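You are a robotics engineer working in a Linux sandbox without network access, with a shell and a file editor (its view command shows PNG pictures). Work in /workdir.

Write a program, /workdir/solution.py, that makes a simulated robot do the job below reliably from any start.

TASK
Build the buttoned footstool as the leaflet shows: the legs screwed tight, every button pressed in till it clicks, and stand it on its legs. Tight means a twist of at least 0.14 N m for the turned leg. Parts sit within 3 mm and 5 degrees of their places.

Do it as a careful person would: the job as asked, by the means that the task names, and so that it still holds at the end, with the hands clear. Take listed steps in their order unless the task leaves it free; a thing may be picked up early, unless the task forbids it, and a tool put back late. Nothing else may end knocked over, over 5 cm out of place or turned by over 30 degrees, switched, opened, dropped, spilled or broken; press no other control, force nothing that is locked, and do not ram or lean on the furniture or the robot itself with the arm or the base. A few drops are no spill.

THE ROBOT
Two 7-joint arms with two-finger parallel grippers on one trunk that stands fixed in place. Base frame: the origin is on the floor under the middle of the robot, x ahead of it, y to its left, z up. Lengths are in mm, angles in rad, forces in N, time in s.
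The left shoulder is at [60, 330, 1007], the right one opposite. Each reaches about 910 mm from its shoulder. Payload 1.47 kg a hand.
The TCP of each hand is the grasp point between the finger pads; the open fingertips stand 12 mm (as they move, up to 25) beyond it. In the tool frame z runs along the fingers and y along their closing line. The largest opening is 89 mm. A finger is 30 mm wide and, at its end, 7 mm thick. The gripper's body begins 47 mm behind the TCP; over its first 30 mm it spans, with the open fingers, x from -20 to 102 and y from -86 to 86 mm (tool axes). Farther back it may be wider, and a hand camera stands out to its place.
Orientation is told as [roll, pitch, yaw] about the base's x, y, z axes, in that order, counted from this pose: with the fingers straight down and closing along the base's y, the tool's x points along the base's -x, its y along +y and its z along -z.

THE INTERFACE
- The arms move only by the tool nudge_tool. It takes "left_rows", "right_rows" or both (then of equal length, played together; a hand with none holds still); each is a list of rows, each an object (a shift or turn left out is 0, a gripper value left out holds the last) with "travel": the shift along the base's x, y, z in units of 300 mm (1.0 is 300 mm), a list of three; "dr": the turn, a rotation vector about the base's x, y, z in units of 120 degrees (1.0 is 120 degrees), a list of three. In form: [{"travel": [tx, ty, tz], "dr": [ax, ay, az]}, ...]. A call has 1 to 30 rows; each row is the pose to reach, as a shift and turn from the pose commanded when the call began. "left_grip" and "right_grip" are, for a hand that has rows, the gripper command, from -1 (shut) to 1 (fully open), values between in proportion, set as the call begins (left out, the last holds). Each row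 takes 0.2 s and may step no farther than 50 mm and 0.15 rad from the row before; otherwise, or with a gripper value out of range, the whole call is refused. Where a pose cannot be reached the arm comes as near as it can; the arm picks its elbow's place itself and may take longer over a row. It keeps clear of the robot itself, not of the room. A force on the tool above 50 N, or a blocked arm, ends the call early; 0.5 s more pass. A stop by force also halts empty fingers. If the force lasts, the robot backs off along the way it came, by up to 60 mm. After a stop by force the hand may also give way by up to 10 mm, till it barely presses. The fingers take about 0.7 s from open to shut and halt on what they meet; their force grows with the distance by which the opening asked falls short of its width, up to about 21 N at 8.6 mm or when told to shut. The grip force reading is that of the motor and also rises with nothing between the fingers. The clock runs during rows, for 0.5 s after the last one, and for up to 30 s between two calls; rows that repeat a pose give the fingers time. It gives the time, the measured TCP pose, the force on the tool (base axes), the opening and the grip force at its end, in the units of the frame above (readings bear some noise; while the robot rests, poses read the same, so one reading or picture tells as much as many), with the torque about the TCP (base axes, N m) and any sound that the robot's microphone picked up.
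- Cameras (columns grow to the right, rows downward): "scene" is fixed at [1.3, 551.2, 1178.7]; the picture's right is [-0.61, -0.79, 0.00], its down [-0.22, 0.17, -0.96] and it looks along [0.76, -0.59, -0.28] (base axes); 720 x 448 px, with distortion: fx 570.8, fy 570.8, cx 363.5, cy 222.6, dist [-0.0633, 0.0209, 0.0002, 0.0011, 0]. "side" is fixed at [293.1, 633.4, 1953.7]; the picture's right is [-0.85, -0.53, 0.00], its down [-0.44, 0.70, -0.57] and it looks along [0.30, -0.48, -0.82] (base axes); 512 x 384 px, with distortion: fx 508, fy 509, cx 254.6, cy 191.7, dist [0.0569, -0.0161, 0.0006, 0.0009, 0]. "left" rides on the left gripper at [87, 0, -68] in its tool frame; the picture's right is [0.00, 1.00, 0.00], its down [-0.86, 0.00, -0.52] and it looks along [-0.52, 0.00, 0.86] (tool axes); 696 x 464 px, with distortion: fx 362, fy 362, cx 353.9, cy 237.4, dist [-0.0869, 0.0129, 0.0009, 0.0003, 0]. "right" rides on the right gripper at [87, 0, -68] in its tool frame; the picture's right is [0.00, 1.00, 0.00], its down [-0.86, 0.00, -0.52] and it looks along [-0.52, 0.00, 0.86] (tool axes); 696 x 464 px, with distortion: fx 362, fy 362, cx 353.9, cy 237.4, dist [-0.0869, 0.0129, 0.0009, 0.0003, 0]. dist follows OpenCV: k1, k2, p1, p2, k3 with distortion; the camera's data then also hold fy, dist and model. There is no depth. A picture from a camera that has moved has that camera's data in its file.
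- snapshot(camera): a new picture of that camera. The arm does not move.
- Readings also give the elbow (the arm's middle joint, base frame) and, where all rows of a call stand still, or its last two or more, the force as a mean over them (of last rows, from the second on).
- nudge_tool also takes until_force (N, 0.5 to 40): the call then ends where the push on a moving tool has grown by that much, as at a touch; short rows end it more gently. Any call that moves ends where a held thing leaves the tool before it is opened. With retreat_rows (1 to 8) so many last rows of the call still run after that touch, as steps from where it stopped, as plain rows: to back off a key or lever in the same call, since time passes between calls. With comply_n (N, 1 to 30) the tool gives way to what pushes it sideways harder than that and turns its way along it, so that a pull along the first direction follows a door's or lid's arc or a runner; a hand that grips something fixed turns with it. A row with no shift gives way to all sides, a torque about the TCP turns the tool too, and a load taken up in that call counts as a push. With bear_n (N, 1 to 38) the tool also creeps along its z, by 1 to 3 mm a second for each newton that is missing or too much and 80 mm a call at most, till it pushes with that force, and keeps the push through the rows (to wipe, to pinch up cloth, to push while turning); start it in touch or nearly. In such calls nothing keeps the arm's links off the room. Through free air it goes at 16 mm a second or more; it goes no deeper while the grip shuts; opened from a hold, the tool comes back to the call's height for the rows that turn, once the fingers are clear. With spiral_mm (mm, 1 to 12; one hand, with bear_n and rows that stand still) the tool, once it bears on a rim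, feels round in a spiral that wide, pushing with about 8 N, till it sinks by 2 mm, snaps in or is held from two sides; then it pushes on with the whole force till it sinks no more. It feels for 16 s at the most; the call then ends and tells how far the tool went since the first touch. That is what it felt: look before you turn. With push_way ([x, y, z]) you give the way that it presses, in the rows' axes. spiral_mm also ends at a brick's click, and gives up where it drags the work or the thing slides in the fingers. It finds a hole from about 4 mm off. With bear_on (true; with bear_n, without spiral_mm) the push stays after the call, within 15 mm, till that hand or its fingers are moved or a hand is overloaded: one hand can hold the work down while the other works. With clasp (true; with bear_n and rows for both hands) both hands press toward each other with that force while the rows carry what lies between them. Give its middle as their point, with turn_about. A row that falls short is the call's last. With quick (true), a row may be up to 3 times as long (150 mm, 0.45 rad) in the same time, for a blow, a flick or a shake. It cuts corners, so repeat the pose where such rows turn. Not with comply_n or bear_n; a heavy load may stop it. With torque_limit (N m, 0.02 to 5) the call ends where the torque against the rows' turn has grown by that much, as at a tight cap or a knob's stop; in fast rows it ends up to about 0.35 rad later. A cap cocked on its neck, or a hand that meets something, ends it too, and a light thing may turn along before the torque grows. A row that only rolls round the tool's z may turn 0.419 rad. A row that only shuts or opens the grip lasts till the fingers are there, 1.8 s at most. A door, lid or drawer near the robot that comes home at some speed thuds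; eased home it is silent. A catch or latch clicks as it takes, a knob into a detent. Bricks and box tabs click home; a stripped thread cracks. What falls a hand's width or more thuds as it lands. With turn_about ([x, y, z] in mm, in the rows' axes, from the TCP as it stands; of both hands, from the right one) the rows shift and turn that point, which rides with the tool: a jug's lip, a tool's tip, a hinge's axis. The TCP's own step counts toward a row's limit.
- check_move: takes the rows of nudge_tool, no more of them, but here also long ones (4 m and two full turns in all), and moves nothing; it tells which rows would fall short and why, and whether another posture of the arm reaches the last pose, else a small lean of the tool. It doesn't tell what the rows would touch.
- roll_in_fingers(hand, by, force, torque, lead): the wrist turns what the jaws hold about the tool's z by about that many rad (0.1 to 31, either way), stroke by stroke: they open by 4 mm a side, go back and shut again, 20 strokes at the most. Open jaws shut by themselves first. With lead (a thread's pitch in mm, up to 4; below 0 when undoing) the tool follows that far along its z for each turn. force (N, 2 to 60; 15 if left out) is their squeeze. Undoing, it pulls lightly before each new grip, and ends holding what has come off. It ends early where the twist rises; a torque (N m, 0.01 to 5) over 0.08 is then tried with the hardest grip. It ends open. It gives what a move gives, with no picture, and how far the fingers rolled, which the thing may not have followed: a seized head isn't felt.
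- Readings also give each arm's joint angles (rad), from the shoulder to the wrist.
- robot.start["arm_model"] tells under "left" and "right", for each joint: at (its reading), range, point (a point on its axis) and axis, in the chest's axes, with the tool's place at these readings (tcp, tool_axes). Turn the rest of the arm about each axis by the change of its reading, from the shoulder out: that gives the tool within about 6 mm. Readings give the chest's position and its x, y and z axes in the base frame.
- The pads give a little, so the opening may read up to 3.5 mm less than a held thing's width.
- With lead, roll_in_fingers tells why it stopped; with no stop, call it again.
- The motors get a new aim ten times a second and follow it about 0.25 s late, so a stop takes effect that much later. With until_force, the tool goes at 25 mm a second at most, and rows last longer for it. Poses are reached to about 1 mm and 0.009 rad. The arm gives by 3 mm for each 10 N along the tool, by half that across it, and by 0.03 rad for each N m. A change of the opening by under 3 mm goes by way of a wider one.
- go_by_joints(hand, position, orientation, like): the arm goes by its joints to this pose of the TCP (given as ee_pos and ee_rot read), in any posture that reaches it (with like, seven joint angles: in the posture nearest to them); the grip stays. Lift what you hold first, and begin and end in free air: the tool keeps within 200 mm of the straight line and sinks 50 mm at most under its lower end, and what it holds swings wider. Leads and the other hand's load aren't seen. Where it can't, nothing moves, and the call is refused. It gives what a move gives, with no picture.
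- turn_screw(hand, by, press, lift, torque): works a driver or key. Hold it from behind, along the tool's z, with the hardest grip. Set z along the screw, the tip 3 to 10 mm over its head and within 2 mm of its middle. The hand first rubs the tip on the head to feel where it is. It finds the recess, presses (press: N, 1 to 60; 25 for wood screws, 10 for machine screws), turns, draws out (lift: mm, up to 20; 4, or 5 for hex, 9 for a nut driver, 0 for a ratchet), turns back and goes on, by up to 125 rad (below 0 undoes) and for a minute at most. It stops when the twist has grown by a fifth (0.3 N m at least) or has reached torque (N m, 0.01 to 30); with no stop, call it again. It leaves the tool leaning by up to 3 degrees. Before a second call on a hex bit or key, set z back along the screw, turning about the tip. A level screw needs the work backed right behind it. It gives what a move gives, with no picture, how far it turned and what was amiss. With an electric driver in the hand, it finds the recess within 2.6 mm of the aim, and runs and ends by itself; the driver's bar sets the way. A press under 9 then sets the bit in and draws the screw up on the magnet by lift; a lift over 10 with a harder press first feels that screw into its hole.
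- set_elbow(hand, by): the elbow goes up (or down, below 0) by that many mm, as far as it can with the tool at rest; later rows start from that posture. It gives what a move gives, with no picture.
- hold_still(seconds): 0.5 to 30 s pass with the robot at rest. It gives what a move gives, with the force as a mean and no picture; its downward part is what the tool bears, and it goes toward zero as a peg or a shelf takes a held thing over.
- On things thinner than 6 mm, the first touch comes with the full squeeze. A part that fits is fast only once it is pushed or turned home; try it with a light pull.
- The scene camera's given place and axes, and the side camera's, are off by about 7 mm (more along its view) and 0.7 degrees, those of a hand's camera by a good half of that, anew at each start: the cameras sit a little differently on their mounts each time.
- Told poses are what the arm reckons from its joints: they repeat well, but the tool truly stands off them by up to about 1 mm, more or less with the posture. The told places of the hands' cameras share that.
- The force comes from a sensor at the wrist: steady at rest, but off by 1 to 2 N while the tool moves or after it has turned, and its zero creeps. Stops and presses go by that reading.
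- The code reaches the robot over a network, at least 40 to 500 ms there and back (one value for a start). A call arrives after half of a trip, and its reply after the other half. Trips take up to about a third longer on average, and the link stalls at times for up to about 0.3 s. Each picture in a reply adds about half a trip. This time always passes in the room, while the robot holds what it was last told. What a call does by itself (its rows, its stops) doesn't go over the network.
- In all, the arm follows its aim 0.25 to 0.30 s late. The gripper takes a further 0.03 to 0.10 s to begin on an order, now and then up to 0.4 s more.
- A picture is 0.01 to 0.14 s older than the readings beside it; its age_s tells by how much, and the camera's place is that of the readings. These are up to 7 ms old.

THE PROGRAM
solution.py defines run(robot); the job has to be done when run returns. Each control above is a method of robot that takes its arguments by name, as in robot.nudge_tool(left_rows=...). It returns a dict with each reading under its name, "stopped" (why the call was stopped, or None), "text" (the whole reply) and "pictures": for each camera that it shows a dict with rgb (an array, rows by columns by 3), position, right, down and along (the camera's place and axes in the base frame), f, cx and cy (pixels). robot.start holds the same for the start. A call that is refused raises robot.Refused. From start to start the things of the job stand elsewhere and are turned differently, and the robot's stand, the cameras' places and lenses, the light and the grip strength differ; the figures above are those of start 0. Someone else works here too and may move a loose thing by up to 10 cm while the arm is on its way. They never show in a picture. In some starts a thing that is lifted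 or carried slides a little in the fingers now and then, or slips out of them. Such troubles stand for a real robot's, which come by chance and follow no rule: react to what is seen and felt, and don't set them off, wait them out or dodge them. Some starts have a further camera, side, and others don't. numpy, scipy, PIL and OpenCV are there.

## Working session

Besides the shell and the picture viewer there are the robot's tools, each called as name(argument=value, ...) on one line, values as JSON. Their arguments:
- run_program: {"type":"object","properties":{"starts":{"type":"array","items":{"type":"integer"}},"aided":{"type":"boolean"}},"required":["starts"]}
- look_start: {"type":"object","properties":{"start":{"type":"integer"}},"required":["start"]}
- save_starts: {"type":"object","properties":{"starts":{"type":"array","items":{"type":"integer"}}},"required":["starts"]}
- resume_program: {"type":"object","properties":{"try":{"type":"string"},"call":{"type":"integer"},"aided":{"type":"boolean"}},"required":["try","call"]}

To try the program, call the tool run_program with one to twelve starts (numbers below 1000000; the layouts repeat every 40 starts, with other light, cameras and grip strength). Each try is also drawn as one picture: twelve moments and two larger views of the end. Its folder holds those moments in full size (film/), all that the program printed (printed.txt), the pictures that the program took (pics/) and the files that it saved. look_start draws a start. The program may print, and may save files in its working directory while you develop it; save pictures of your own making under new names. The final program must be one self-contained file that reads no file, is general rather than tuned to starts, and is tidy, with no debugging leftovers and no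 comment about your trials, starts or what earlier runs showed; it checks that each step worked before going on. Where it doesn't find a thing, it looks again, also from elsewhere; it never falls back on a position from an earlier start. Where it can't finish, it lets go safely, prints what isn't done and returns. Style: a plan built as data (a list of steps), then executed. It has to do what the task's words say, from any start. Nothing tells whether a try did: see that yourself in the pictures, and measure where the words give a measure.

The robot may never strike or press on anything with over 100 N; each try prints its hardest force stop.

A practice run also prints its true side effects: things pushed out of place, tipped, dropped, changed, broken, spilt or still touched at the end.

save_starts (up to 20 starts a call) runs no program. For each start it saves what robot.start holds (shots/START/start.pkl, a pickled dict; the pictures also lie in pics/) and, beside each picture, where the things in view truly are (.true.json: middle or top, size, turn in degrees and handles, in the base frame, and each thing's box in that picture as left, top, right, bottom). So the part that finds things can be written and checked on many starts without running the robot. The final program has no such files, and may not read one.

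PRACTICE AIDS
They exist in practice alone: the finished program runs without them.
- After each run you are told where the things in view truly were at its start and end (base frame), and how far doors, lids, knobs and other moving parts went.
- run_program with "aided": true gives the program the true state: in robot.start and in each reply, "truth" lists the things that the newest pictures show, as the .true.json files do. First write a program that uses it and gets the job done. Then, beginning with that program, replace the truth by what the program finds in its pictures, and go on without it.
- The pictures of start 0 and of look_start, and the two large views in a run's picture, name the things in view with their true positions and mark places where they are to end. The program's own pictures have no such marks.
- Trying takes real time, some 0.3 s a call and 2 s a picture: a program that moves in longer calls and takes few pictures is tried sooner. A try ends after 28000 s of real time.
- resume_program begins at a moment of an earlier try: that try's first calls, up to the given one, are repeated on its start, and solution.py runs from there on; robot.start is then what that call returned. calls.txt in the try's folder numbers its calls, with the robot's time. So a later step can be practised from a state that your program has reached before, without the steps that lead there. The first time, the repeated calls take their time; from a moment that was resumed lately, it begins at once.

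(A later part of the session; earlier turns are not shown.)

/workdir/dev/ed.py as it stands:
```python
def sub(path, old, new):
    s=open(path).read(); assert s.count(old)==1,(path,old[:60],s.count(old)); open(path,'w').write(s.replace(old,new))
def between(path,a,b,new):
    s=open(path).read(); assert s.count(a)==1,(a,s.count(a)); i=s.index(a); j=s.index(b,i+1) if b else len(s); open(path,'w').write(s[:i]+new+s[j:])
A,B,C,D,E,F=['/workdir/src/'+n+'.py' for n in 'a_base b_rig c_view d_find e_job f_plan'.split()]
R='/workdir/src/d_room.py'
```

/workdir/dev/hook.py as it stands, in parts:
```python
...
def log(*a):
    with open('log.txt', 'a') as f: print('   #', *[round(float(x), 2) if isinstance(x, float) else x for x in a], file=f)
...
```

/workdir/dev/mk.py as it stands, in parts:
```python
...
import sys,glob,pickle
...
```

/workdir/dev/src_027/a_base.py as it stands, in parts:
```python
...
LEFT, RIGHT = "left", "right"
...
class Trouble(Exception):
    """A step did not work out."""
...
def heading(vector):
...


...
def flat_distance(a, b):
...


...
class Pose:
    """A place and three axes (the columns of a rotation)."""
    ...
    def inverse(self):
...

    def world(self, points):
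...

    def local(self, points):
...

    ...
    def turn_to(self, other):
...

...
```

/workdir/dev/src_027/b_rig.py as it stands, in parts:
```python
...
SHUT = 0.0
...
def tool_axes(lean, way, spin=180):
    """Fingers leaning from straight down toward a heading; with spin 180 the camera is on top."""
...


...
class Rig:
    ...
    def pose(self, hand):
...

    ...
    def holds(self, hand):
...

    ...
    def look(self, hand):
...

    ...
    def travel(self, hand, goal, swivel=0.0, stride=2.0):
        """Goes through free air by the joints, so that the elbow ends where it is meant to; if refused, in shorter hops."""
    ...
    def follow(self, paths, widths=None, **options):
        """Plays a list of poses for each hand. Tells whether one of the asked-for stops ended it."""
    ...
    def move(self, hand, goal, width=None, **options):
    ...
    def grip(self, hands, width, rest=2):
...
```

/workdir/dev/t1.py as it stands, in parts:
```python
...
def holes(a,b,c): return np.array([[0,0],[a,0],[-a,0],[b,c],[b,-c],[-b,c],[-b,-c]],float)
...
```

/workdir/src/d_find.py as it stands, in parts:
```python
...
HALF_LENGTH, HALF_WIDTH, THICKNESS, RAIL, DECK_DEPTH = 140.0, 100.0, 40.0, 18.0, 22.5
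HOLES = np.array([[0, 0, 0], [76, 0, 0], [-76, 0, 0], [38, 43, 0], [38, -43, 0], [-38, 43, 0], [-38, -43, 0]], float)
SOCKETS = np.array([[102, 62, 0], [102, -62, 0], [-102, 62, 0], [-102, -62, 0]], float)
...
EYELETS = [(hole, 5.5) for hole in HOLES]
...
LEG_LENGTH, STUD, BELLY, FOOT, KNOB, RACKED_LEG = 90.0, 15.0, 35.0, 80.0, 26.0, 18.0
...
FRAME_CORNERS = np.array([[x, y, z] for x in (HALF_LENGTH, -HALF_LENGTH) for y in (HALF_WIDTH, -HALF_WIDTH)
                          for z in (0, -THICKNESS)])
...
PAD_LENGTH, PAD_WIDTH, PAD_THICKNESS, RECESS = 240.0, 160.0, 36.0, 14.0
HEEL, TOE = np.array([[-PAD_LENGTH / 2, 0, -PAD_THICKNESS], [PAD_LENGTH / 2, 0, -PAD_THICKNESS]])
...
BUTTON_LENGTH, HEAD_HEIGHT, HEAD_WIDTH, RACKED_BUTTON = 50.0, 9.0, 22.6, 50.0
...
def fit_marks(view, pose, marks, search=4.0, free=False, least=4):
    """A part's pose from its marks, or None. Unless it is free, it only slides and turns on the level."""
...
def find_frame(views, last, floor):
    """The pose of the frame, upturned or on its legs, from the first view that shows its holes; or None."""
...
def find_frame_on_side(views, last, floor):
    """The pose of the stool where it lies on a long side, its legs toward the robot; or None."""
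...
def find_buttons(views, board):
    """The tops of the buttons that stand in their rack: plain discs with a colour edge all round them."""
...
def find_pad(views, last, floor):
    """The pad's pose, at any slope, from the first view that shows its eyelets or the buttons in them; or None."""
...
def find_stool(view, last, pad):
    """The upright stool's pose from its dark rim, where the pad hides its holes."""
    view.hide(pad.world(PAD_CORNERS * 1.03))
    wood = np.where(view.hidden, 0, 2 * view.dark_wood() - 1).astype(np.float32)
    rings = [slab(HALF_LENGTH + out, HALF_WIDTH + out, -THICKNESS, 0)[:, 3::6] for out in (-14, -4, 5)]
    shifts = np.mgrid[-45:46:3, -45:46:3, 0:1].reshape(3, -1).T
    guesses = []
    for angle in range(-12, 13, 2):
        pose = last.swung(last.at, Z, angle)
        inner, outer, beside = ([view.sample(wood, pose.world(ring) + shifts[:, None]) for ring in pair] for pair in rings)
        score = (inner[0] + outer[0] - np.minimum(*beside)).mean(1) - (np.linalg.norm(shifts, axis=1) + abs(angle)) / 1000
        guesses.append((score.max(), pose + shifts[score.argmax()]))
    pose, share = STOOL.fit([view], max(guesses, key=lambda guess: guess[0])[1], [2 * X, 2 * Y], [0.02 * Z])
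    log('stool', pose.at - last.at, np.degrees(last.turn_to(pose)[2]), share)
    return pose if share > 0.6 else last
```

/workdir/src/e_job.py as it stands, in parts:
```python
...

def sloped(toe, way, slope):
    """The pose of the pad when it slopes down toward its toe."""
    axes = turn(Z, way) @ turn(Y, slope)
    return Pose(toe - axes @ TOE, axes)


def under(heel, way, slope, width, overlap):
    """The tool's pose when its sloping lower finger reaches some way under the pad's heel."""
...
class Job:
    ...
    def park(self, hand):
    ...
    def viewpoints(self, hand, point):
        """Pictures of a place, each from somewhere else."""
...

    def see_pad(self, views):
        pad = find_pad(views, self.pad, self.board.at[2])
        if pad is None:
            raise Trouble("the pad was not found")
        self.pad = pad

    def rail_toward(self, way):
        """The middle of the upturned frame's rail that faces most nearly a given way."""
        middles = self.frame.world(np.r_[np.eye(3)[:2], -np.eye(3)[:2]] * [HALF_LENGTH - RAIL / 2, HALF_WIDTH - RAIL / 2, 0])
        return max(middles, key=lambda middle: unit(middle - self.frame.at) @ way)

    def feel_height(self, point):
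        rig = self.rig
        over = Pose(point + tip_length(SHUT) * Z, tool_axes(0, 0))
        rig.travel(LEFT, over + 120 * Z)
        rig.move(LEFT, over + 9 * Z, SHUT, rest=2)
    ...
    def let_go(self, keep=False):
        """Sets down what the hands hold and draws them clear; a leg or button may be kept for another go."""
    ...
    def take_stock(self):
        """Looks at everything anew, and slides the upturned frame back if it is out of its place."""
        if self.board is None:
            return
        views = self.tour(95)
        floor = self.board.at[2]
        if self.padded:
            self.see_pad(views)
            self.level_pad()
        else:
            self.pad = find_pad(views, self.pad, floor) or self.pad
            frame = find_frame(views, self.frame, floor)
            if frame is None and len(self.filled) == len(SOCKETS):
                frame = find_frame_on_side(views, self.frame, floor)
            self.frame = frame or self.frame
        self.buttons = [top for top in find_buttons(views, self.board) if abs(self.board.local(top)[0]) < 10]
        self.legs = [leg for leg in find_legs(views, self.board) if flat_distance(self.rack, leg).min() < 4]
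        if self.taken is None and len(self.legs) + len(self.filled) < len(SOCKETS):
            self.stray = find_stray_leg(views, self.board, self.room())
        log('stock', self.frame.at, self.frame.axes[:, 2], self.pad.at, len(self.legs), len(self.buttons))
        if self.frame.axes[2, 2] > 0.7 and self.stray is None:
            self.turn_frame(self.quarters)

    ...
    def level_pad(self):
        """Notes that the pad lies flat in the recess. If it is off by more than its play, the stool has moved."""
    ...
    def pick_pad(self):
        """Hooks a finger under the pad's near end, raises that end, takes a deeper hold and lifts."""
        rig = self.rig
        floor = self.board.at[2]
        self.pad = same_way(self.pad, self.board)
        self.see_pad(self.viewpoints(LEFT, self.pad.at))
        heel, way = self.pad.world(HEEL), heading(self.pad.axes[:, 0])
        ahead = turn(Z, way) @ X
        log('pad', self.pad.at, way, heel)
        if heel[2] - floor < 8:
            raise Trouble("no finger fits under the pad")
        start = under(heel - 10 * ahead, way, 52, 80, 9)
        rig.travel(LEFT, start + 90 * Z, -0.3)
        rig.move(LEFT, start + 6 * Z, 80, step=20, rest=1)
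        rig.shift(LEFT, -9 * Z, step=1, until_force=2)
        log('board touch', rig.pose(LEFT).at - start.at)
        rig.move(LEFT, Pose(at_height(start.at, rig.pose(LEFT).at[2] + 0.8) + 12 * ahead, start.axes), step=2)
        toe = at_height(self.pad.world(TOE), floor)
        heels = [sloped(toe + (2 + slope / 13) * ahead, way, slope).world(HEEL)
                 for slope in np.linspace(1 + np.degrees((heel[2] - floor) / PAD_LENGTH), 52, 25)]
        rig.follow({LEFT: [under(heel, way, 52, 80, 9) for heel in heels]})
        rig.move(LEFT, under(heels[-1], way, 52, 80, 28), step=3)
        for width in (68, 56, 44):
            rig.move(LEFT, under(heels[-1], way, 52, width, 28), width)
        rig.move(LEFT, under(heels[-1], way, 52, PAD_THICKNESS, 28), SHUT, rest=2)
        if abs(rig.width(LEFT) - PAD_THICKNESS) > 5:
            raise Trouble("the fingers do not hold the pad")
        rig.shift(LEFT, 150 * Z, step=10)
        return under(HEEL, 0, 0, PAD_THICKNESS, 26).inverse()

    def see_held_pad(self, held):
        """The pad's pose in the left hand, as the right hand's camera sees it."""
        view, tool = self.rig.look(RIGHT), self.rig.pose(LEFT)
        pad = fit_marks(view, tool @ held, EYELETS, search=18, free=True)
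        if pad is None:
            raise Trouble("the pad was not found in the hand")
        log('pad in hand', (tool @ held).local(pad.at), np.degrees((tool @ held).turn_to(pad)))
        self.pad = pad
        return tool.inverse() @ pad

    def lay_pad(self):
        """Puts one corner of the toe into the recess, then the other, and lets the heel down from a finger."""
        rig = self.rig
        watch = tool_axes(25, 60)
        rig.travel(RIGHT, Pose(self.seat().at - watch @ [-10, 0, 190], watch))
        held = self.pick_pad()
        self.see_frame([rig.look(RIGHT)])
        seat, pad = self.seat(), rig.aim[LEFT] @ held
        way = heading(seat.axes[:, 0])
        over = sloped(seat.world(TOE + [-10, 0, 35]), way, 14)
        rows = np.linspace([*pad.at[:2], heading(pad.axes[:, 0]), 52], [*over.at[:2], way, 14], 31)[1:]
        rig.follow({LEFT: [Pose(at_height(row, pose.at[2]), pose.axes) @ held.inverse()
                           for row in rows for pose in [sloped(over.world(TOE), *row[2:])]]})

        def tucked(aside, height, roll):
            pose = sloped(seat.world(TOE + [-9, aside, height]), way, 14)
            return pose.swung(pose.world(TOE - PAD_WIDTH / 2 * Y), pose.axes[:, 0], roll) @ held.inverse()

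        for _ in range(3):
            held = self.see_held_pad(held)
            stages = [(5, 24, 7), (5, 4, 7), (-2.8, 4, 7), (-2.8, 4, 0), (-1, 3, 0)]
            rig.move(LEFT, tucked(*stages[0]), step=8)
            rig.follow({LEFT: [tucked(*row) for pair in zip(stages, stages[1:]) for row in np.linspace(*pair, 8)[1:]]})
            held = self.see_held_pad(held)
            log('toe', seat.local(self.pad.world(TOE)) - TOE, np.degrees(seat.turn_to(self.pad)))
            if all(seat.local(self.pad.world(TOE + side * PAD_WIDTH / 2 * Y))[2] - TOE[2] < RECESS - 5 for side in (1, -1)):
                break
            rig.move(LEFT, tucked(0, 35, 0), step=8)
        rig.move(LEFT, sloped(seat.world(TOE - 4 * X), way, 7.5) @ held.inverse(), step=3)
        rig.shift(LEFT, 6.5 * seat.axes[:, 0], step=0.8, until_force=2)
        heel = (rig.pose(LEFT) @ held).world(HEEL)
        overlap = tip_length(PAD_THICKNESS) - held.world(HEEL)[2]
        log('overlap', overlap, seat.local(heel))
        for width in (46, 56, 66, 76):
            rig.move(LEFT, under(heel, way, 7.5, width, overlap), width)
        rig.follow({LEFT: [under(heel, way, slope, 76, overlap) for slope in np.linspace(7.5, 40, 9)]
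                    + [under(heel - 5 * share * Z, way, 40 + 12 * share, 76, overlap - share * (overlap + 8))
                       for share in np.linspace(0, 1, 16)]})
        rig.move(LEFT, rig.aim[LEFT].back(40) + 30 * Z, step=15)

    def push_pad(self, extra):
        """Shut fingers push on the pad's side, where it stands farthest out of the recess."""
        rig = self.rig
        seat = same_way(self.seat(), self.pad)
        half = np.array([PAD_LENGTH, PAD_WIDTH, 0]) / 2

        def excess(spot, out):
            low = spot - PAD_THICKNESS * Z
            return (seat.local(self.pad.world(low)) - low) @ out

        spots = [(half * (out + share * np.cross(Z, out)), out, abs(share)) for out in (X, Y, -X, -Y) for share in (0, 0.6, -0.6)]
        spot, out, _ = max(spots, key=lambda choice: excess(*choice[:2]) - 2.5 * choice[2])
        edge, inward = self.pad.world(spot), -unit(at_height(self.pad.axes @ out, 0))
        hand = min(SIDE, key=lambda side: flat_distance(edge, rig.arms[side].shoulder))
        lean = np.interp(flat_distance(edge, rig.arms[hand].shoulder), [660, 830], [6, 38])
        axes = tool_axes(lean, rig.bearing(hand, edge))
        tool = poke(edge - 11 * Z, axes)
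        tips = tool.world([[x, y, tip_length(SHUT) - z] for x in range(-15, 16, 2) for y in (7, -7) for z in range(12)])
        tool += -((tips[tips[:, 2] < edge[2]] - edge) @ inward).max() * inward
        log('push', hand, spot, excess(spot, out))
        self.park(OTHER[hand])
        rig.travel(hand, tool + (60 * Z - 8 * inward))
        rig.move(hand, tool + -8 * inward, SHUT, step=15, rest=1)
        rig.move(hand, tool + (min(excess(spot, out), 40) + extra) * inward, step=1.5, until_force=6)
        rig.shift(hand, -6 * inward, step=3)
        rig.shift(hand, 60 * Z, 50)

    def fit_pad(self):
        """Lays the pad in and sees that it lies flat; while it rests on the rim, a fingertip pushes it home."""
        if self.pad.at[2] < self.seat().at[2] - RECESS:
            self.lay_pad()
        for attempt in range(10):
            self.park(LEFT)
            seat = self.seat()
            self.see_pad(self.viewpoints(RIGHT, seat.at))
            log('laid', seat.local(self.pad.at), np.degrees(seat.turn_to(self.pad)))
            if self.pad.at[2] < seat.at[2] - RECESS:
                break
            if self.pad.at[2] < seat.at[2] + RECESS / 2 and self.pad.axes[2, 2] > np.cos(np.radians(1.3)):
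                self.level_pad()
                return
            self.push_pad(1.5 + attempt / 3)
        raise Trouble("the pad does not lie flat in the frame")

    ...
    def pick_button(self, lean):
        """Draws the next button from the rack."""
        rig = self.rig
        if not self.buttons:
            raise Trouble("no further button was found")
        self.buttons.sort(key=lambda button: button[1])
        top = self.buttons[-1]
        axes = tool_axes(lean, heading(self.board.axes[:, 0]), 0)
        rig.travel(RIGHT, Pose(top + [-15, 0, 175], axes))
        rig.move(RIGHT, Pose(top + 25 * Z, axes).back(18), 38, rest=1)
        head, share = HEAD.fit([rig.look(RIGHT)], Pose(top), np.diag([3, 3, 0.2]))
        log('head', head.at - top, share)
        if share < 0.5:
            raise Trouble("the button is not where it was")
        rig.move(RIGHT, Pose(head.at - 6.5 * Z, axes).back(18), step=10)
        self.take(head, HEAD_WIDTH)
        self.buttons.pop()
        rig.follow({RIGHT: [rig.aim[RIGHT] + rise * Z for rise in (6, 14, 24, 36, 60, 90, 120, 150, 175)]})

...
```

View /workdir/start0/pics/000_side.png

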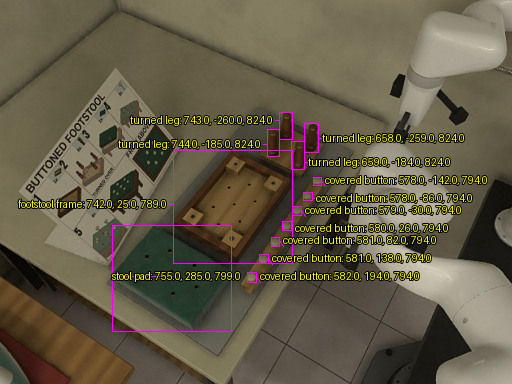

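```bash
cd /workdir && cat > /tmp/e1.py <<'EOF'
import sys; sys.path.insert(0,'dev')
from ed import *
sub(D,"""    return pose if share > 0.6 else last
""","""    return pose if share > 0.6 and flat_distance(pose.world(HOLES), last.world(HOLES)).max() > 3 else last
""")
sub(D,'''"""The upright stool's pose from its dark rim, where the pad hides its holes."""''','''"""The upright stool's pose from its dark rim, where the pad hides its holes. Small shifts do not show this way."""''')
between(E,"    def see_pad(self, views):","    def rail_toward",'''    def see_pad(self, views):
        """Finds the pad and, if it is over the stool, the stool too."""
        for view in views:
            pad = find_pad([view], self.pad, self.board.at[2])
            if pad is not None:
                self.pad = pad
                if self.pad_is_up():
                    self.frame = find_stool(view, self.frame, pad)
                return
        raise Trouble("the pad was not found")

    def pad_is_up(self):
        return self.pad.at[2] > self.board.at[2] + LEG_LENGTH + THICKNESS

''')
between(E,"        if self.padded:\n            self.see_pad(views)","        self.legs = [leg for leg in find_legs",'''        self.pad = find_pad(views, self.pad, floor) or self.pad
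        if self.padded:
            self.level_pad()
        elif not self.pad_is_up():
            frame = find_frame(views, self.frame, floor)
            if frame is None and len(self.filled) == len(SOCKETS):
                frame = find_frame_on_side(views, self.frame, floor)
            self.frame = frame or self.frame
        self.buttons += [top for top in find_buttons(views, self.board) if abs(self.board.local(top)[0]) < 10
                         and all(flat_distance(top, known) > HEAD_WIDTH for known in self.buttons)]
''')
sub(E,"""        rig.move(LEFT, under(heels[-1], way, 52, 80, 28), step=3)
        for width in (68, 56, 44):
            rig.move(LEFT, under(heels[-1], way, 52, width, 28), width)
        rig.move(LEFT, under(heels[-1], way, 52, PAD_THICKNESS, 28), SHUT, rest=2)""","""        rig.move(LEFT, under(heels[-1], way, 52, 80, 36), step=3)
        for width in (68, 56, 44):
            rig.move(LEFT, under(heels[-1], way, 52, width, 36), width)
        rig.move(LEFT, under(heels[-1], way, 52, PAD_THICKNESS, 36), SHUT, rest=2)""")
sub(E,"""        rig.shift(LEFT, 150 * Z, step=10)
        return under(HEEL, 0, 0, PAD_THICKNESS, 26).inverse()""","""        rig.shift(LEFT, 176 * Z, step=10)
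        return under(HEEL, 0, 0, PAD_THICKNESS, 34).inverse()""")
between(E,"    def see_held_pad(self, held):","    def lay_pad",'''    def see_held_pad(self, held):
        """The pad's pose in the left hand, as the right hand's camera sees it."""
        view, tool = self.rig.look(RIGHT), self.rig.pose(LEFT)
        pad = fit_marks(view, tool @ held, EYELETS, search=18, free=True) or find_pad([view], tool @ held, self.board.at[2])
        if pad is None or not self.rig.holds(LEFT):
            raise Trouble("the pad was not found in the hand")
        log('pad in hand', (tool @ held).local(pad.at), np.degrees((tool @ held).turn_to(pad)))
        self.pad, self.frame = pad, find_stool(view, self.frame, pad)
        return tool.inverse() @ pad

''')
sub(E,"over = sloped(seat.world(TOE + [-10, 0, 35]), way, 14)","over = sloped(seat.world(TOE + [-10, 0, 60]), way, 14)")
sub(E,"""            held = self.see_held_pad(held)
            stages =""","""            held = self.see_held_pad(held)
            seat = self.seat()
            way = heading(seat.axes[:, 0])
            stages =""")
sub(E,"""        rig.follow({LEFT: [under(heel, way, slope, 76, overlap) for slope in np.linspace(7.5, 40, 9)]
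                    + [under(heel - 5 * share * Z, way, 40 + 12 * share, 76, overlap - share * (overlap + 8))
                       for share in np.linspace(0, 1, 16)]})""","""        rig.follow({LEFT: [under(heel - drop * Z, way, slope, 76, reach) for slope, reach, drop in
                           between([(7.5, overlap, 0), (30, overlap, 0), (40, 0.7 * overlap, 0), (46, 0.25 * overlap, 2.5),
                                    (52, -8, 5)], 7)]})""")
sub(E,"""[tucked(*row) for pair in zip(stages, stages[1:]) for row in np.linspace(*pair, 8)[1:]]""","""[tucked(*row) for row in between(stages, 7)]""")
sub(E,'''def sloped(toe, way, slope):''','''def between(stages, count):
    """So many rows of numbers from each stage to the next."""
    return [row for pair in zip(stages, stages[1:]) for row in np.linspace(*pair, count + 1)[1:]]


def sloped(toe, way, slope):''')
sub(E,"key=lambda choice: excess(*choice[:2]) - 2.5 * choice[2])","key=lambda one: excess(*one[:2]) + 0.2 * self.pad.world(half * one[1])[2] - 2.5 * one[2])")
between(E,"        if self.pad.at[2] < self.seat().at[2] - RECESS:\n            self.lay_pad()","                self.level_pad()\n                return",'''        if not self.pad_is_up():
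            self.lay_pad()
        for attempt in range(10):
            self.park(LEFT)
            self.see_pad(self.viewpoints(RIGHT, self.seat().at))
            log('laid', self.seat().local(self.pad.at), np.degrees(self.seat().turn_to(self.pad)))
            if not self.pad_is_up():
                break
            if self.pad.at[2] < self.seat().at[2] + RECESS / 2 and self.pad.axes[2, 2] > np.cos(np.radians(1.3)):
''')
sub(E,"""        axes = tool_axes(lean, heading(self.board.axes[:, 0]), 0)
        rig.travel(RIGHT, Pose(top + [-15, 0, 175], axes))""","""        crowding = max(28 - self.board.local(self.frame.world(FRAME_CORNERS))[:, 0].min(), 0)
        axes = tool_axes(min(lean + crowding / 2, 30), heading(self.board.axes[:, 0]), 0)
        rig.travel(RIGHT, Pose(top + [-15 - crowding, 0, 175], axes))""")
sub(E,"""        rig.follow({RIGHT: [rig.aim[RIGHT] + rise * Z for rise in (6, 14, 24, 36, 60, 90, 120, 150, 175)]})""","""        rig.follow({RIGHT: [rig.aim[RIGHT] + [-crowding * (rise > 36), 0, rise]
                            for rise in (6, 14, 24, 36, 48, 70, 95, 120, 150, 175)]})""")
EOF
python3 /tmp/e1.py && cat > dev/x6.py <<'EOF'
def _drop_pad(job):
    rig = job.rig
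    rng = np.random.default_rng(int(job.frame.at[0] * 100))
    _shift = rig.shift
    def shift(hand, by, width=None, **o):
        if hand == LEFT and np.allclose(by, 176 * Z):
            h = rng.uniform(0, 150); log('DROP at', h)
            _shift(hand, h * Z, step=10)
            try: _shift(hand, 40 * Z, 50, step=10, rest=3)
            except Trouble as e: log('drop', e)
            rig.grip(LEFT, 70)
            raise Trouble('forced drop')
        return _shift(hand, by, width, **o)
    rig.shift = shift
    try: job.pick_pad()
    except Trouble as e: log('T', e)
    rig.shift = _shift
    job.let_go(); job.take_stock()
PLAN = [PLAN[0], ('drop', _drop_pad, ())]
EOF
python3 dev/mk.py --extra dev/x6.py
```

```text
(no output)
```

run_program(starts=[40,41,42,43,44,45,46,47,48,49], aided=true)

```text
start 40: the program ran to its end; ended at 141 s after 72 calls; force stops 0; side effects: none; picture: runs/028_start40/film.png
truly, at the start (base frame, mm): footstool frame middle [742.0, 25.0, 789.0], turned -91.0 degrees; stool pad middle [755.0, 285.0, 799.0], turned -1.0 degrees; turned leg middle [658.0, -259.0, 824.0], turned -91.0 degrees; turned leg middle [659.0, -184.0, 824.0], turned -91.0 degrees; turned leg middle [743.0, -260.0, 824.0], turned -91.0 degrees; turned leg middle [744.0, -185.0, 824.0], turned -91.0 degrees; covered button middle [582.0, 194.0, 794.0], turned -91.0 degrees; covered button middle [581.0, 138.0, 794.0], turned -91.0 degrees; covered button middle [581.0, 82.0, 794.0], turned -91.0 degrees; covered button middle [580.0, 26.0, 794.0], turned -91.0 degrees; covered button middle [579.0, -30.0, 794.0], turned -91.0 degrees; covered button middle [578.0, -86.0, 794.0], turned -91.0 degrees; covered button middle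 [578.0, -142.0, 794.0], turned -91.0 degrees; grey job board middle [722.0, 25.0, 779.0], turned -91.0 degrees
truly, at the end (base frame, mm): footstool frame middle [742.0, 25.0, 789.0], turned -91.0 degrees; stool pad middle [928.0, 277.0, 861.0], turned -177.0 degrees; turned leg middle [658.0, -259.0, 824.0], turned -91.0 degrees; turned leg middle [659.0, -184.0, 824.0], turned -91.0 degrees; turned leg middle [743.0, -260.0, 824.0], turned -91.0 degrees; turned leg middle [744.0, -185.0, 824.0], turned -91.0 degrees; covered button middle [582.0, 194.0, 794.0], turned -91.0 degrees; covered button middle [581.0, 138.0, 794.0], turned -91.0 degrees; covered button middle [581.0, 82.0, 794.0], turned -91.0 degrees; covered button middle [580.0, 26.0, 794.0], turned -91.0 degrees; covered button middle [579.0, -30.0, 794.0], turned -91.0 degrees; covered button middle [578.0, -86.0, 794.0], turned -91.0 degrees; covered button middle [578.0, -142.0, 794.0], turned -91.0 degrees; grey job board middle [722.0, 25.0, 779.0], turned -91.0 degrees; leaflet middle [1063.0, 153.0, 893.0], turned -82.0 degrees
The footstool is built and stands on its legs.

start 41: the program ran to its end; ended at 133 s after 76 calls; force stops 0; side effects: none; picture: runs/028_start41/film.png
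truly, at the start (base frame, mm): footstool frame middle [742.0, 8.0, 789.0], turned -90.0 degrees; stool pad middle [751.0, 268.0, 799.0], turned 0.0 degrees; turned leg middle [663.0, -277.0, 824.0], turned -90.0 degrees; turned leg middle [662.0, -202.0, 824.0], turned -90.0 degrees; turned leg middle [748.0, -277.0, 824.0], turned -90.0 degrees; turned leg middle [747.0, -202.0, 824.0], turned -90.0 degrees; covered button middle [580.0, 175.0, 794.0], turned -90.0 degrees; covered button middle [580.0, 119.0, 794.0], turned -90.0 degrees; covered button middle [580.0, 63.0, 794.0], turned -90.0 degrees; covered button middle [580.0, 7.0, 794.0], turned -90.0 degrees; covered button middle [580.0, -49.0, 794.0], turned -90.0 degrees; covered button middle [581.0, -105.0, 794.0], turned -90.0 degrees; covered button middle [581.0, -161.0, 794.0], turned -90.0 degrees
truly, at the end (base frame, mm): footstool frame middle [742.0, 8.0, 789.0], turned -90.0 degrees; stool pad middle [728.0, 269.0, 799.0], turned 0.0 degrees; turned leg middle [663.0, -277.0, 824.0], turned -90.0 degrees; turned leg middle [663.0, -202.0, 824.0], turned -90.0 degrees; turned leg middle [748.0, -277.0, 824.0], turned -90.0 degrees; turned leg middle [747.0, -202.0, 824.0], turned -90.0 degrees; covered button middle [580.0, 175.0, 794.0], turned -90.0 degrees; covered button middle [580.0, 119.0, 794.0], turned -90.0 degrees; covered button middle [580.0, 63.0, 794.0], turned -90.0 degrees; covered button middle [580.0, 7.0, 794.0], turned -90.0 degrees; covered button middle [580.0, -49.0, 794.0], turned -90.0 degrees; covered button middle [581.0, -105.0, 794.0], turned -90.0 degrees; covered button middle [581.0, -161.0, 794.0], turned -90.0 degrees; grey job board middle [722.0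, 8.0, 779.0], turned -90.0 degrees; leaflet middle [1039.0, 137.0, 893.0], turned -96.0 degrees
The footstool is built and stands on its legs.

start 42: the program ran to its end; ended at 136 s after 73 calls; force stops 0; side effects: none; picture: runs/028_start42/film.png
truly, at the start (base frame, mm): footstool frame middle [723.0, -15.0, 789.0], turned -89.0 degrees; stool pad middle [729.0, 245.0, 799.0], turned 1.0 degrees; turned leg middle [648.0, -302.0, 824.0], turned -89.0 degrees; turned leg middle [647.0, -227.0, 824.0], turned -89.0 degrees; turned leg middle [733.0, -300.0, 824.0], turned -89.0 degrees; turned leg middle [732.0, -225.0, 824.0], turned -89.0 degrees; covered button middle [559.0, 149.0, 794.0], turned -89.0 degrees; covered button middle [560.0, 93.0, 794.0], turned -89.0 degrees; covered button middle [561.0, 37.0, 794.0], turned -89.0 degrees; covered button middle [561.0, -19.0, 794.0], turned -89.0 degrees; covered button middle [562.0, -75.0, 794.0], turned -89.0 degrees; covered button middle [563.0, -131.0, 794.0], turned -89.0 degrees; covered button middle [564.0, -187.0, 794.0], turned -89.0 degrees; grey job board middle [703.0, -16.0, 779.0], turned -89.0 degrees
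truly, at the end (base frame, mm): footstool frame middle [723.0, -15.0, 789.0], turned -89.0 degrees; stool pad middle [706.0, 246.0, 799.0], turned 0.0 degrees; turned leg middle [648.0, -302.0, 824.0], turned -89.0 degrees; turned leg middle [647.0, -227.0, 824.0], turned -89.0 degrees; turned leg middle [733.0, -300.0, 824.0], turned -89.0 degrees; turned leg middle [732.0, -225.0, 824.0], turned -89.0 degrees; covered button middle [559.0, 149.0, 794.0], turned -89.0 degrees; covered button middle [560.0, 93.0, 794.0], turned -89.0 degrees; covered button middle [561.0, 37.0, 794.0], turned -89.0 degrees; covered button middle [562.0, -19.0, 794.0], turned -89.0 degrees; covered button middle [562.0, -75.0, 794.0], turned -89.0 degrees; covered button middle [563.0, -131.0, 794.0], turned -89.0 degrees; covered button middle [564.0, -187.0, 794.0], turned -89.0 degrees; grey job board middle [703.0, -16.0, 779.0], turned -89.0 degrees; leaflet middle [1015.0, -47.0, 893.0], turned -96.0 degrees
The footstool is built and stands on its legs.

start 43: the program ran to its end; ended at 134 s after 76 calls; force stops 0; side effects: none; picture: runs/028_start43/film.png
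truly, at the start (base frame, mm): footstool frame middle [737.0, -19.0, 789.0], turned -90.0 degrees; stool pad middle [746.0, 242.0, 799.0], turned 0.0 degrees; turned leg middle [659.0, -304.0, 824.0], turned -90.0 degrees; turned leg middle [659.0, -229.0, 824.0], turned -90.0 degrees; turned leg middle [744.0, -303.0, 824.0], turned -90.0 degrees; turned leg middle [744.0, -228.0, 824.0], turned -90.0 degrees; covered button middle [575.0, 148.0, 794.0], turned -90.0 degrees; covered button middle [575.0, 92.0, 794.0], turned -90.0 degrees; covered button middle [575.0, 36.0, 794.0], turned -90.0 degrees; covered button middle [576.0, -20.0, 794.0], turned -90.0 degrees; covered button middle [576.0, -76.0, 794.0], turned -90.0 degrees; covered button middle [576.0, -132.0, 794.0], turned -90.0 degrees; covered button middle [577.0, -188.0, 794.0], turned -90.0 degrees; grey job board middle [717.0, -19.0, 779.0], turned -90.0 degrees
truly, at the end (base frame, mm): footstool frame middle [737.0, -19.0, 789.0], turned -90.0 degrees; stool pad middle [740.0, 242.0, 799.0], turned 0.0 degrees; turned leg middle [659.0, -304.0, 824.0], turned -90.0 degrees; turned leg middle [659.0, -229.0, 824.0], turned -90.0 degrees; turned leg middle [744.0, -303.0, 824.0], turned -90.0 degrees; turned leg middle [744.0, -228.0, 824.0], turned -90.0 degrees; covered button middle [575.0, 148.0, 794.0], turned -90.0 degrees; covered button middle [575.0, 92.0, 794.0], turned -90.0 degrees; covered button middle [576.0, 36.0, 794.0], turned -90.0 degrees; covered button middle [576.0, -20.0, 794.0], turned -90.0 degrees; covered button middle [576.0, -76.0, 794.0], turned -90.0 degrees; covered button middle [576.0, -132.0, 794.0], turned -90.0 degrees; covered button middle [577.0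, -188.0, 794.0], turned -90.0 degrees; grey job board middle [717.0, -19.0, 779.0], turned -90.0 degrees; leaflet middle [1074.0, -75.0, 893.0], turned -99.0 degrees
The footstool is built and stands on its legs.

start 44: the program ran to its end; ended at 122 s after 72 calls; force stops 0; side effects: none; picture: runs/028_start44/film.png
truly, at the start (base frame, mm): footstool frame middle [735.0, 29.0, 789.0], turned -90.0 degrees; stool pad middle [746.0, 289.0, 799.0], turned 0.0 degrees; turned leg middle [654.0, -255.0, 824.0], turned -90.0 degrees; turned leg middle [654.0, -180.0, 824.0], turned -90.0 degrees; turned leg middle [739.0, -256.0, 824.0], turned -90.0 degrees; turned leg middle [739.0, -181.0, 824.0], turned -90.0 degrees; covered button middle [574.0, 197.0, 794.0], turned -90.0 degrees; covered button middle [574.0, 141.0, 794.0], turned -90.0 degrees; covered button middle [574.0, 85.0, 794.0], turned -90.0 degrees; covered button middle [573.0, 29.0, 794.0], turned -90.0 degrees; covered button middle [573.0, -27.0, 794.0], turned -90.0 degrees; covered button middle [573.0, -83.0, 794.0], turned -90.0 degrees; covered button middle [573.0, -139.0, 794.0], turned -90.0 degrees
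truly, at the end (base frame, mm): footstool frame middle [735.0, 29.0, 789.0], turned -90.0 degrees; stool pad middle [975.0, 277.0, 783.0], turned 177.0 degrees; turned leg middle [654.0, -255.0, 824.0], turned -90.0 degrees; turned leg middle [654.0, -180.0, 824.0], turned -90.0 degrees; turned leg middle [739.0, -256.0, 824.0], turned -90.0 degrees; turned leg middle [739.0, -181.0, 824.0], turned -90.0 degrees; covered button middle [574.0, 197.0, 794.0], turned -90.0 degrees; covered button middle [574.0, 141.0, 794.0], turned -90.0 degrees; covered button middle [574.0, 85.0, 794.0], turned -90.0 degrees; covered button middle [573.0, 29.0, 794.0], turned -90.0 degrees; covered button middle [573.0, -27.0, 794.0], turned -90.0 degrees; covered button middle [573.0, -83.0, 794.0], turned -90.0 degrees; covered button middle [573.0, -139.0, 794.0], turned -90.0 degrees; grey job board middle [715.0, 29.0, 779.0], turned -90.0 degrees; leaflet middle [1044.0, -32.0, 893.0], turned -91.0 degrees
The footstool is built and stands on its legs.

start 45: the program ran to its end; ended at 150 s after 73 calls; force stops 0; side effects: none; picture: runs/028_start45/film.png
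truly, at the start (base frame, mm): footstool frame middle [738.0, -13.0, 789.0], turned -87.0 degrees; stool pad middle [736.0, 247.0, 799.0], turned 3.0 degrees; turned leg middle [670.0, -301.0, 824.0], turned -87.0 degrees; turned leg middle [667.0, -226.0, 824.0], turned -87.0 degrees; turned leg middle [755.0, -297.0, 824.0], turned -87.0 degrees; turned leg middle [752.0, -222.0, 824.0], turned -87.0 degrees; covered button middle [569.0, 147.0, 794.0], turned -87.0 degrees; covered button middle [571.0, 91.0, 794.0], turned -87.0 degrees; covered button middle [574.0, 35.0, 794.0], turned -87.0 degrees; covered button middle [576.0, -21.0, 794.0], turned -87.0 degrees; covered button middle [579.0, -77.0, 794.0], turned -87.0 degrees; covered button middle [581.0, -133.0, 794.0], turned -87.0 degrees; covered button middle [584.0, -189.0, 794.0], turned -87.0 degrees; grey job board middle [718.0, -14.0, 779.0], turned -87.0 degrees
truly, at the end (base frame, mm): footstool frame middle [738.0, -13.0, 789.0], turned -87.0 degrees; stool pad middle [716.0, 247.0, 799.0], turned 2.0 degrees; turned leg middle [670.0, -301.0, 824.0], turned -87.0 degrees; turned leg middle [667.0, -226.0, 824.0], turned -87.0 degrees; turned leg middle [755.0, -297.0, 824.0], turned -87.0 degrees; turned leg middle [752.0, -222.0, 824.0], turned -87.0 degrees; covered button middle [569.0, 147.0, 794.0], turned -87.0 degrees; covered button middle [571.0, 91.0, 794.0], turned -87.0 degrees; covered button middle [574.0, 35.0, 794.0], turned -87.0 degrees; covered button middle [576.0, -21.0, 794.0], turned -87.0 degrees; covered button middle [579.0, -77.0, 794.0], turned -87.0 degrees; covered button middle [581.0, -133.0, 794.0], turned -87.0 degrees; covered button middle [584.0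, -189.0, 794.0], turned -87.0 degrees; grey job board middle [718.0, -14.0, 779.0], turned -87.0 degrees; leaflet middle [1073.0, 9.0, 893.0], turned -86.0 degrees
The footstool is built and stands on its legs.

start 46: the program ran to its end; ended at 128 s after 73 calls; force stops 0; side effects: none; picture: runs/028_start46/film.png
truly, at the start (base frame, mm): footstool frame middle [726.0, -16.0, 789.0], turned -92.0 degrees; stool pad middle [743.0, 243.0, 799.0], turned -2.0 degrees; turned leg middle [639.0, -299.0, 824.0], turned -92.0 degrees; turned leg middle [641.0, -224.0, 824.0], turned -92.0 degrees; turned leg middle [724.0, -301.0, 824.0], turned -92.0 degrees; turned leg middle [726.0, -226.0, 824.0], turned -92.0 degrees; covered button middle [569.0, 155.0, 794.0], turned -92.0 degrees; covered button middle [567.0, 99.0, 794.0], turned -92.0 degrees; covered button middle [566.0, 43.0, 794.0], turned -92.0 degrees; covered button middle [564.0, -13.0, 794.0], turned -92.0 degrees; covered button middle [563.0, -69.0, 794.0], turned -92.0 degrees; covered button middle [561.0, -125.0, 794.0], turned -92.0 degrees; covered button middle [560.0, -181.0, 794.0], turned -92.0 degrees
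truly, at the end (base frame, mm): footstool frame middle [726.0, -16.0, 789.0], turned -92.0 degrees; stool pad middle [944.0, 231.0, 801.0], turned 175.0 degrees; turned leg middle [639.0, -299.0, 824.0], turned -92.0 degrees; turned leg middle [641.0, -224.0, 824.0], turned -92.0 degrees; turned leg middle [724.0, -301.0, 824.0], turned -92.0 degrees; turned leg middle [726.0, -226.0, 824.0], turned -92.0 degrees; covered button middle [569.0, 155.0, 794.0], turned -92.0 degrees; covered button middle [567.0, 99.0, 794.0], turned -92.0 degrees; covered button middle [566.0, 43.0, 794.0], turned -92.0 degrees; covered button middle [564.0, -13.0, 794.0], turned -92.0 degrees; covered button middle [563.0, -69.0, 794.0], turned -92.0 degrees; covered button middle [561.0, -125.0, 794.0], turned -92.0 degrees; covered button middle [560.0, -181.0, 794.0], turned -92.0 degrees; grey job board middle [706.0, -16.0, 779.0], turned -92.0 degrees
The footstool is built and stands on its legs.

start 47: the program ran to its end; ended at 146 s after 73 calls; force stops 0; side effects: none; picture: runs/028_start47/film.png
truly, at the start (base frame, mm): footstool frame middle [736.0, 17.0, 789.0], turned -91.0 degrees; stool pad middle [753.0, 276.0, 799.0], turned -1.0 degrees; turned leg middle [649.0, -266.0, 824.0], turned -91.0 degrees; turned leg middle [651.0, -191.0, 824.0], turned -91.0 degrees; turned leg middle [734.0, -268.0, 824.0], turned -91.0 degrees; turned leg middle [736.0, -193.0, 824.0], turned -91.0 degrees; covered button middle [579.0, 188.0, 794.0], turned -91.0 degrees; covered button middle [577.0, 132.0, 794.0], turned -91.0 degrees; covered button middle [576.0, 76.0, 794.0], turned -91.0 degrees; covered button middle [574.0, 20.0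, 794.0], turned -91.0 degrees; covered button middle [573.0, -36.0, 794.0], turned -91.0 degrees; covered button middle [572.0, -92.0, 794.0], turned -91.0 degrees; covered button middle [570.0, -148.0, 794.0], turned -91.0 degrees
truly, at the end (base frame, mm): footstool frame middle [736.0, 17.0, 789.0], turned -91.0 degrees; stool pad middle [663.0, 292.0, 798.0], turned -8.0 degrees; turned leg middle [649.0, -266.0, 824.0], turned -91.0 degrees; turned leg middle [651.0, -191.0, 824.0], turned -91.0 degrees; turned leg middle [734.0, -268.0, 824.0], turned -91.0 degrees; turned leg middle [736.0, -193.0, 824.0], turned -91.0 degrees; covered button middle [579.0, 188.0, 794.0], turned -92.0 degrees; covered button middle [577.0, 132.0, 794.0], turned -92.0 degrees; covered button middle [576.0, 76.0, 794.0], turned -92.0 degrees; covered button middle [574.0, 20.0, 794.0], turned -92.0 degrees; covered button middle [573.0, -36.0, 794.0], turned -92.0 degrees; covered button middle [572.0, -92.0, 794.0], turned -92.0 degrees; covered button middle [570.0, -148.0, 794.0], turned -92.0 degrees; grey job board middle [716.0, 17.0, 779.0], turned -91.0 degrees; leaflet middle [1068.0, 63.0, 893.0], turned -83.0 degrees
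The footstool is built and stands on its legs.

start 48: the program ran to its end; ended at 131 s after 73 calls; force stops 0; side effects: none; picture: runs/028_start48/film.png
truly, at the start (base frame, mm): footstool frame middle [728.0, 23.0, 789.0], turned -90.0 degrees; stool pad middle [739.0, 283.0, 799.0], turned 0.0 degrees; turned leg middle [647.0, -262.0, 824.0], turned -90.0 degrees; turned leg middle [648.0, -187.0, 824.0], turned -90.0 degrees; turned leg middle [732.0, -262.0, 824.0], turned -90.0 degrees; turned leg middle [733.0, -187.0, 824.0], turned -90.0 degrees; covered button middle [567.0, 190.0, 794.0], turned -90.0 degrees; covered button middle [567.0, 134.0, 794.0], turned -90.0 degrees; covered button middle [567.0, 78.0, 794.0], turned -90.0 degrees; covered button middle [567.0, 22.0, 794.0], turned -90.0 degrees; covered button middle [566.0, -34.0, 794.0], turned -90.0 degrees; covered button middle [566.0, -90.0, 794.0], turned -90.0 degrees; covered button middle [566.0, -146.0, 794.0], turned -90.0 degrees
truly, at the end (base frame, mm): footstool frame middle [728.0, 23.0, 789.0], turned -90.0 degrees; stool pad middle [717.0, 285.0, 799.0], turned -2.0 degrees; turned leg middle [647.0, -262.0, 824.0], turned -90.0 degrees; turned leg middle [648.0, -187.0, 824.0], turned -90.0 degrees; turned leg middle [732.0, -262.0, 824.0], turned -90.0 degrees; turned leg middle [733.0, -187.0, 824.0], turned -90.0 degrees; covered button middle [567.0, 190.0, 794.0], turned -90.0 degrees; covered button middle [567.0, 134.0, 794.0], turned -90.0 degrees; covered button middle [567.0, 78.0, 794.0], turned -90.0 degrees; covered button middle [567.0, 22.0, 794.0], turned -90.0 degrees; covered button middle [566.0, -34.0, 794.0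], turned -90.0 degrees; covered button middle [566.0, -90.0, 794.0], turned -90.0 degrees; covered button middle [566.0, -146.0, 794.0], turned -90.0 degrees; grey job board middle [708.0, 23.0, 779.0], turned -90.0 degrees; leaflet middle [1046.0, 96.0, 893.0], turned -79.0 degrees
The footstool is built and stands on its legs.

start 49: the program ran to its end; ended at 131 s after 73 calls; force stops 0; side effects: none; picture: runs/028_start49/film.png
truly, at the start (base frame, mm): footstool frame middle [730.0, 24.0, 789.0], turned -88.0 degrees; stool pad middle [731.0, 284.0, 799.0], turned 2.0 degrees; turned leg middle [660.0, -264.0, 824.0], turned -88.0 degrees; turned leg middle [658.0, -189.0, 824.0], turned -88.0 degrees; turned leg middle [745.0, -261.0, 824.0], turned -88.0 degrees; turned leg middle [743.0, -186.0, 824.0], turned -88.0 degrees; covered button middle [563.0, 185.0, 794.0], turned -88.0 degrees; covered button middle [565.0, 129.0, 794.0], turned -88.0 degrees; covered button middle [567.0, 73.0, 794.0], turned -88.0 degrees; covered button middle [569.0, 17.0, 794.0], turned -88.0 degrees; covered button middle [571.0, -39.0, 794.0], turned -88.0 degrees; covered button middle [573.0, -95.0, 794.0], turned -88.0 degrees; covered button middle [575.0, -151.0, 794.0], turned -88.0 degrees
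truly, at the end (base frame, mm): footstool frame middle [730.0, 24.0, 789.0], turned -88.0 degrees; stool pad middle [710.0, 283.0, 799.0], turned 3.0 degrees; turned leg middle [660.0, -264.0, 824.0], turned -88.0 degrees; turned leg middle [658.0, -189.0, 824.0], turned -88.0 degrees; turned leg middle [745.0, -261.0, 824.0], turned -88.0 degrees; turned leg middle [743.0, -186.0, 824.0], turned -88.0 degrees; covered button middle [563.0, 185.0, 794.0], turned -88.0 degrees; covered button middle [565.0, 129.0, 794.0], turned -88.0 degrees; covered button middle [567.0, 73.0, 794.0], turned -88.0 degrees; covered button middle [569.0, 17.0, 794.0], turned -88.0 degrees; covered button middle [571.0, -39.0, 794.0], turned -88.0 degrees; covered button middle [573.0, -95.0, 794.0], turned -88.0 degrees; covered button middle [575.0, -151.0, 794.0], turned -88.0 degrees; grey job board middle [710.0, 23.0, 779.0], turned -88.0 degrees; leaflet middle [1045.0, 17.0, 893.0], turned -90.0 degrees
The footstool is built and stands on its legs.
```

```bash
cd /workdir; for s in 40 41 42 43 44 45 46 47 48 49; do echo s$s $(grep -E 'DROP at' runs/028_start$s/log.txt) $(grep 'TRUE stool pad' runs/028_start$s/log.txt | tail -1) $(grep '# stock' runs/028_start$s/log.txt | cut -d']' -f3-); done; grep -l 'slid\|slip\|left the' runs/0{17,20,27}_*/log.txt; grep -h -B2 -A1 -E 'left the|leaves|slip' runs/020_start19/log.txt runs/020_start2/log.txt runs/020_start13/log.txt runs/027_start50/log.txt| cut -c1-220 | head -40
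```

```text
s40 # DROP at 134.52 TRUE stool pad (928.0, 277.0, 861.0) -177.0 143 [769.0, 953.0] [754.54 284.59 816.24] 4 7
s41 # DROP at 35.92 TRUE stool pad (728.0, 269.0, 799.0) 0.0 0 [781.0, 817.0] [727.63 269.68 815.65] 4 7
s42 # DROP at 56.76 TRUE stool pad (706.0, 246.0, 799.0) 0.0 0 [781.0, 817.0] [706.21 245.71 816.08] 4 7
s43 # DROP at 9.09 TRUE stool pad (740.0, 242.0, 799.0) 0.0 0 [781.0, 817.0] [740.72 242.07 815.82] 4 7
s44 # DROP at 112.77 TRUE stool pad (975.0, 277.0, 783.0) 177.0 178 [760.0, 806.0] [746.66 289.19 816.54] 4 7
s45 # DROP at 115.72 TRUE stool pad (716.0, 247.0, 799.0) 2.0 0 [781.0, 817.0] [715.72 247.04 816.95] 4 7
s46 # DROP at 143.93 TRUE stool pad (944.0, 231.0, 801.0) 175.0 173 [769.0, 833.0] [743.06 243.15 817.69] 4 7
s47 # DROP at 147.98 TRUE stool pad (663.0, 292.0, 798.0) -8.0 6 [767.0, 829.0] [662.91 298.7 809.66] 4 7
s48 # DROP at 83.87 TRUE stool pad (717.0, 285.0, 799.0) -2.0 0 [781.0, 817.0] [717.34 285.33 816.42] 4 7
s49 # DROP at 44.35 TRUE stool pad (710.0, 283.0, 799.0) 3.0 0 [781.0, 817.0] [709.96 283.42 816.65] 4 7
runs/017_start1/log.txt
runs/017_start10/log.txt
runs/017_start11/log.txt
runs/017_start12/log.txt
runs/017_start2/log.txt
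runs/017_start3/log.txt
runs/017_start4/log.txt
runs/017_start6/log.txt
runs/017_start7/log.txt
runs/017_start8/log.txt
runs/020_start0/log.txt
runs/020_start1/log.txt
runs/020_start13/log.txt
runs/020_start14/log.txt
runs/020_start15/log.txt
runs/020_start16/log.txt
runs/020_start17/log.txt
runs/020_start18/log.txt
runs/020_start19/log.txt
runs/020_start2/log.txt
runs/020_start5/log.txt
runs/020_start9/log.txt
runs/027_start43/log.txt
runs/027_start44/log.txt
runs/027_start46/log.txt
runs/027_start47/log.txt
runs/027_start48/log.txt
runs/027_start50/log.txt
runs/027_start51/log.txt
runs/027_start52/log.txt
runs/027_start53/log.txt
runs/027_start54/log.txt
runs/027_start58/log.txt
runs/027_start59/log.txt
   # frame [702.81 -42.8  857.35] moved [-0.41  0.2   0.  ] [ 0.    0.   -0.03]
426 nudge L t 788.1 [659.9, 207.5, 1087.4] F [-0.1, -0.2, -1.0] T [-0.01, -0.12, 0.02] w 0.0 g 22.4 q [-0.0, -0.0, 0.2, 2.1, 0.6, 0.3, 0.8] ey 319
      ! stopped in row 11 (left hand): the held thing left the tool; the commanded pose is now the measured one
   # TROUBLE Trouble('stopped in row 11 (left hand): the held thing left the tool; the commanded pose is now the measured one') ['go', 'fit_pad', 'lay_pad', 'follow']
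427 go_by L t 790.8 [470.1, 380.3, 1060.1] F [0.0, -0.1, -0.6] T [0.02, -0.01, -0.01] w 0.0 g 22.7 q [-0.1, -0.2, -0.0, 2.0, 0.0, 1.4, -0.6] ey 329
--
138 nudge R t 286.1 [730.5, -300.1, 930.8] F [0.0, -0.1, -0.8] T [0.02, -0.02, 0.0] w 25.6 g 28.1 q [0.1, 0.5, -0.0, 1.5, 0.0, 0.8, -0.0] ey -320
139 nudge R t 289.0 [679.0, -55.3, 933.9] F [-0.2, 1.8, -0.9] T [-0.17, -0.02, -0.06] w 0.0 g 22.9 q [0.3, 0.6, 0.1, 1.5, -0.1, 0.9, 0.1] ey -261
      ! stopped in row 12 (right hand): the held thing left the tool; the commanded pose is now the measured one
   # TROUBLE Trouble('stopped in row 12 (right hand): the held thing left the tool; the commanded pose is now the measured one') ['go', 'set_leg', 'move', 'move_both', 'follow']
140 nudge R t 290.6 [680.3, -58.7, 933.8] F [0.0, -0.3, -0.4] T [0.06, -0.01, 0.0] w 38.0 g 0.1 q [0.3, 0.6, 0.1, 1.5, -0.1, 0.9, 0.1] ey -262
--
138 nudge R t 285.2 [742.5, -274.4, 929.1] F [-0.5, -0.2, -1.4] T [0.03, -0.1, 0.01] w 26.5 g 23.9 q [0.1, 0.6, -0.0, 1.4, 0.0, 0.9, -0.0] ey -312
139 nudge R t 287.3 [717.1, -134.8, 931.7] F [1.5, -1.7, 0.7] T [0.16, 0.24, 0.04] w 0.0 g 17.1 q [0.3, 0.6, 0.1, 1.4, -0.0, 0.9, 0.0] ey -276
      ! stopped in row 8 (right hand): the held thing left the tool; the commanded pose is now the measured one
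   # TROUBLE Trouble('stopped in row 8 (right hand): the held thing left the tool; the commanded pose is now the measured one') ['go', 'set_leg', 'move', 'move_both', 'follow']
140 nudge R t 289.0 [715.0, -130.0, 931.6] F [-0.3, 0.3, 0.2] T [-0.05, -0.04, -0.01] w 37.8 g 0.0 q [0.3, 0.6, 0.1, 1.4, -0.0, 0.9, 0.0] ey -276
--
36 nudge R t 57.2 [734.8, -218.4, 931.3] F [-3.1, 0.9, -1.3] T [-0.14, -0.5, -0.03] w 0.0 g 15.6 q [0.6, 0.6, -0.6, 1.4, 0.4, 0.9, -0.2] ey -237
37 nudge R t 58.0 [734.8, -218.4, 930.8] F [-3.7, 1.4, -1.5] T [-0.17, -0.6, -0.03] w 0.0 g 15.4 q [0.6, 0.6, -0.6, 1.4, 0.4, 0.9, -0.2] ey -238
      ! stopped in row 1 (right hand): the held thing left the tool; the commanded pose is now the measured one
   # TROUBLE Trouble('stopped in row 1 (right hand): the held thing left the tool; the commanded pose is now the measured one') ['go', 'set_leg', 'move', 'move_both', 'follow']
38 nudge L t 59.1 [612.8, 28.9, 1036.5] F [0.2, -0.2, 0.3] T [-0.03, 0.05, 0.07] w 88.4 g 0.1 q [0.5, 0.2, -0.1, 1.7, 0.5, 0.8, 2.1] ey 282
```

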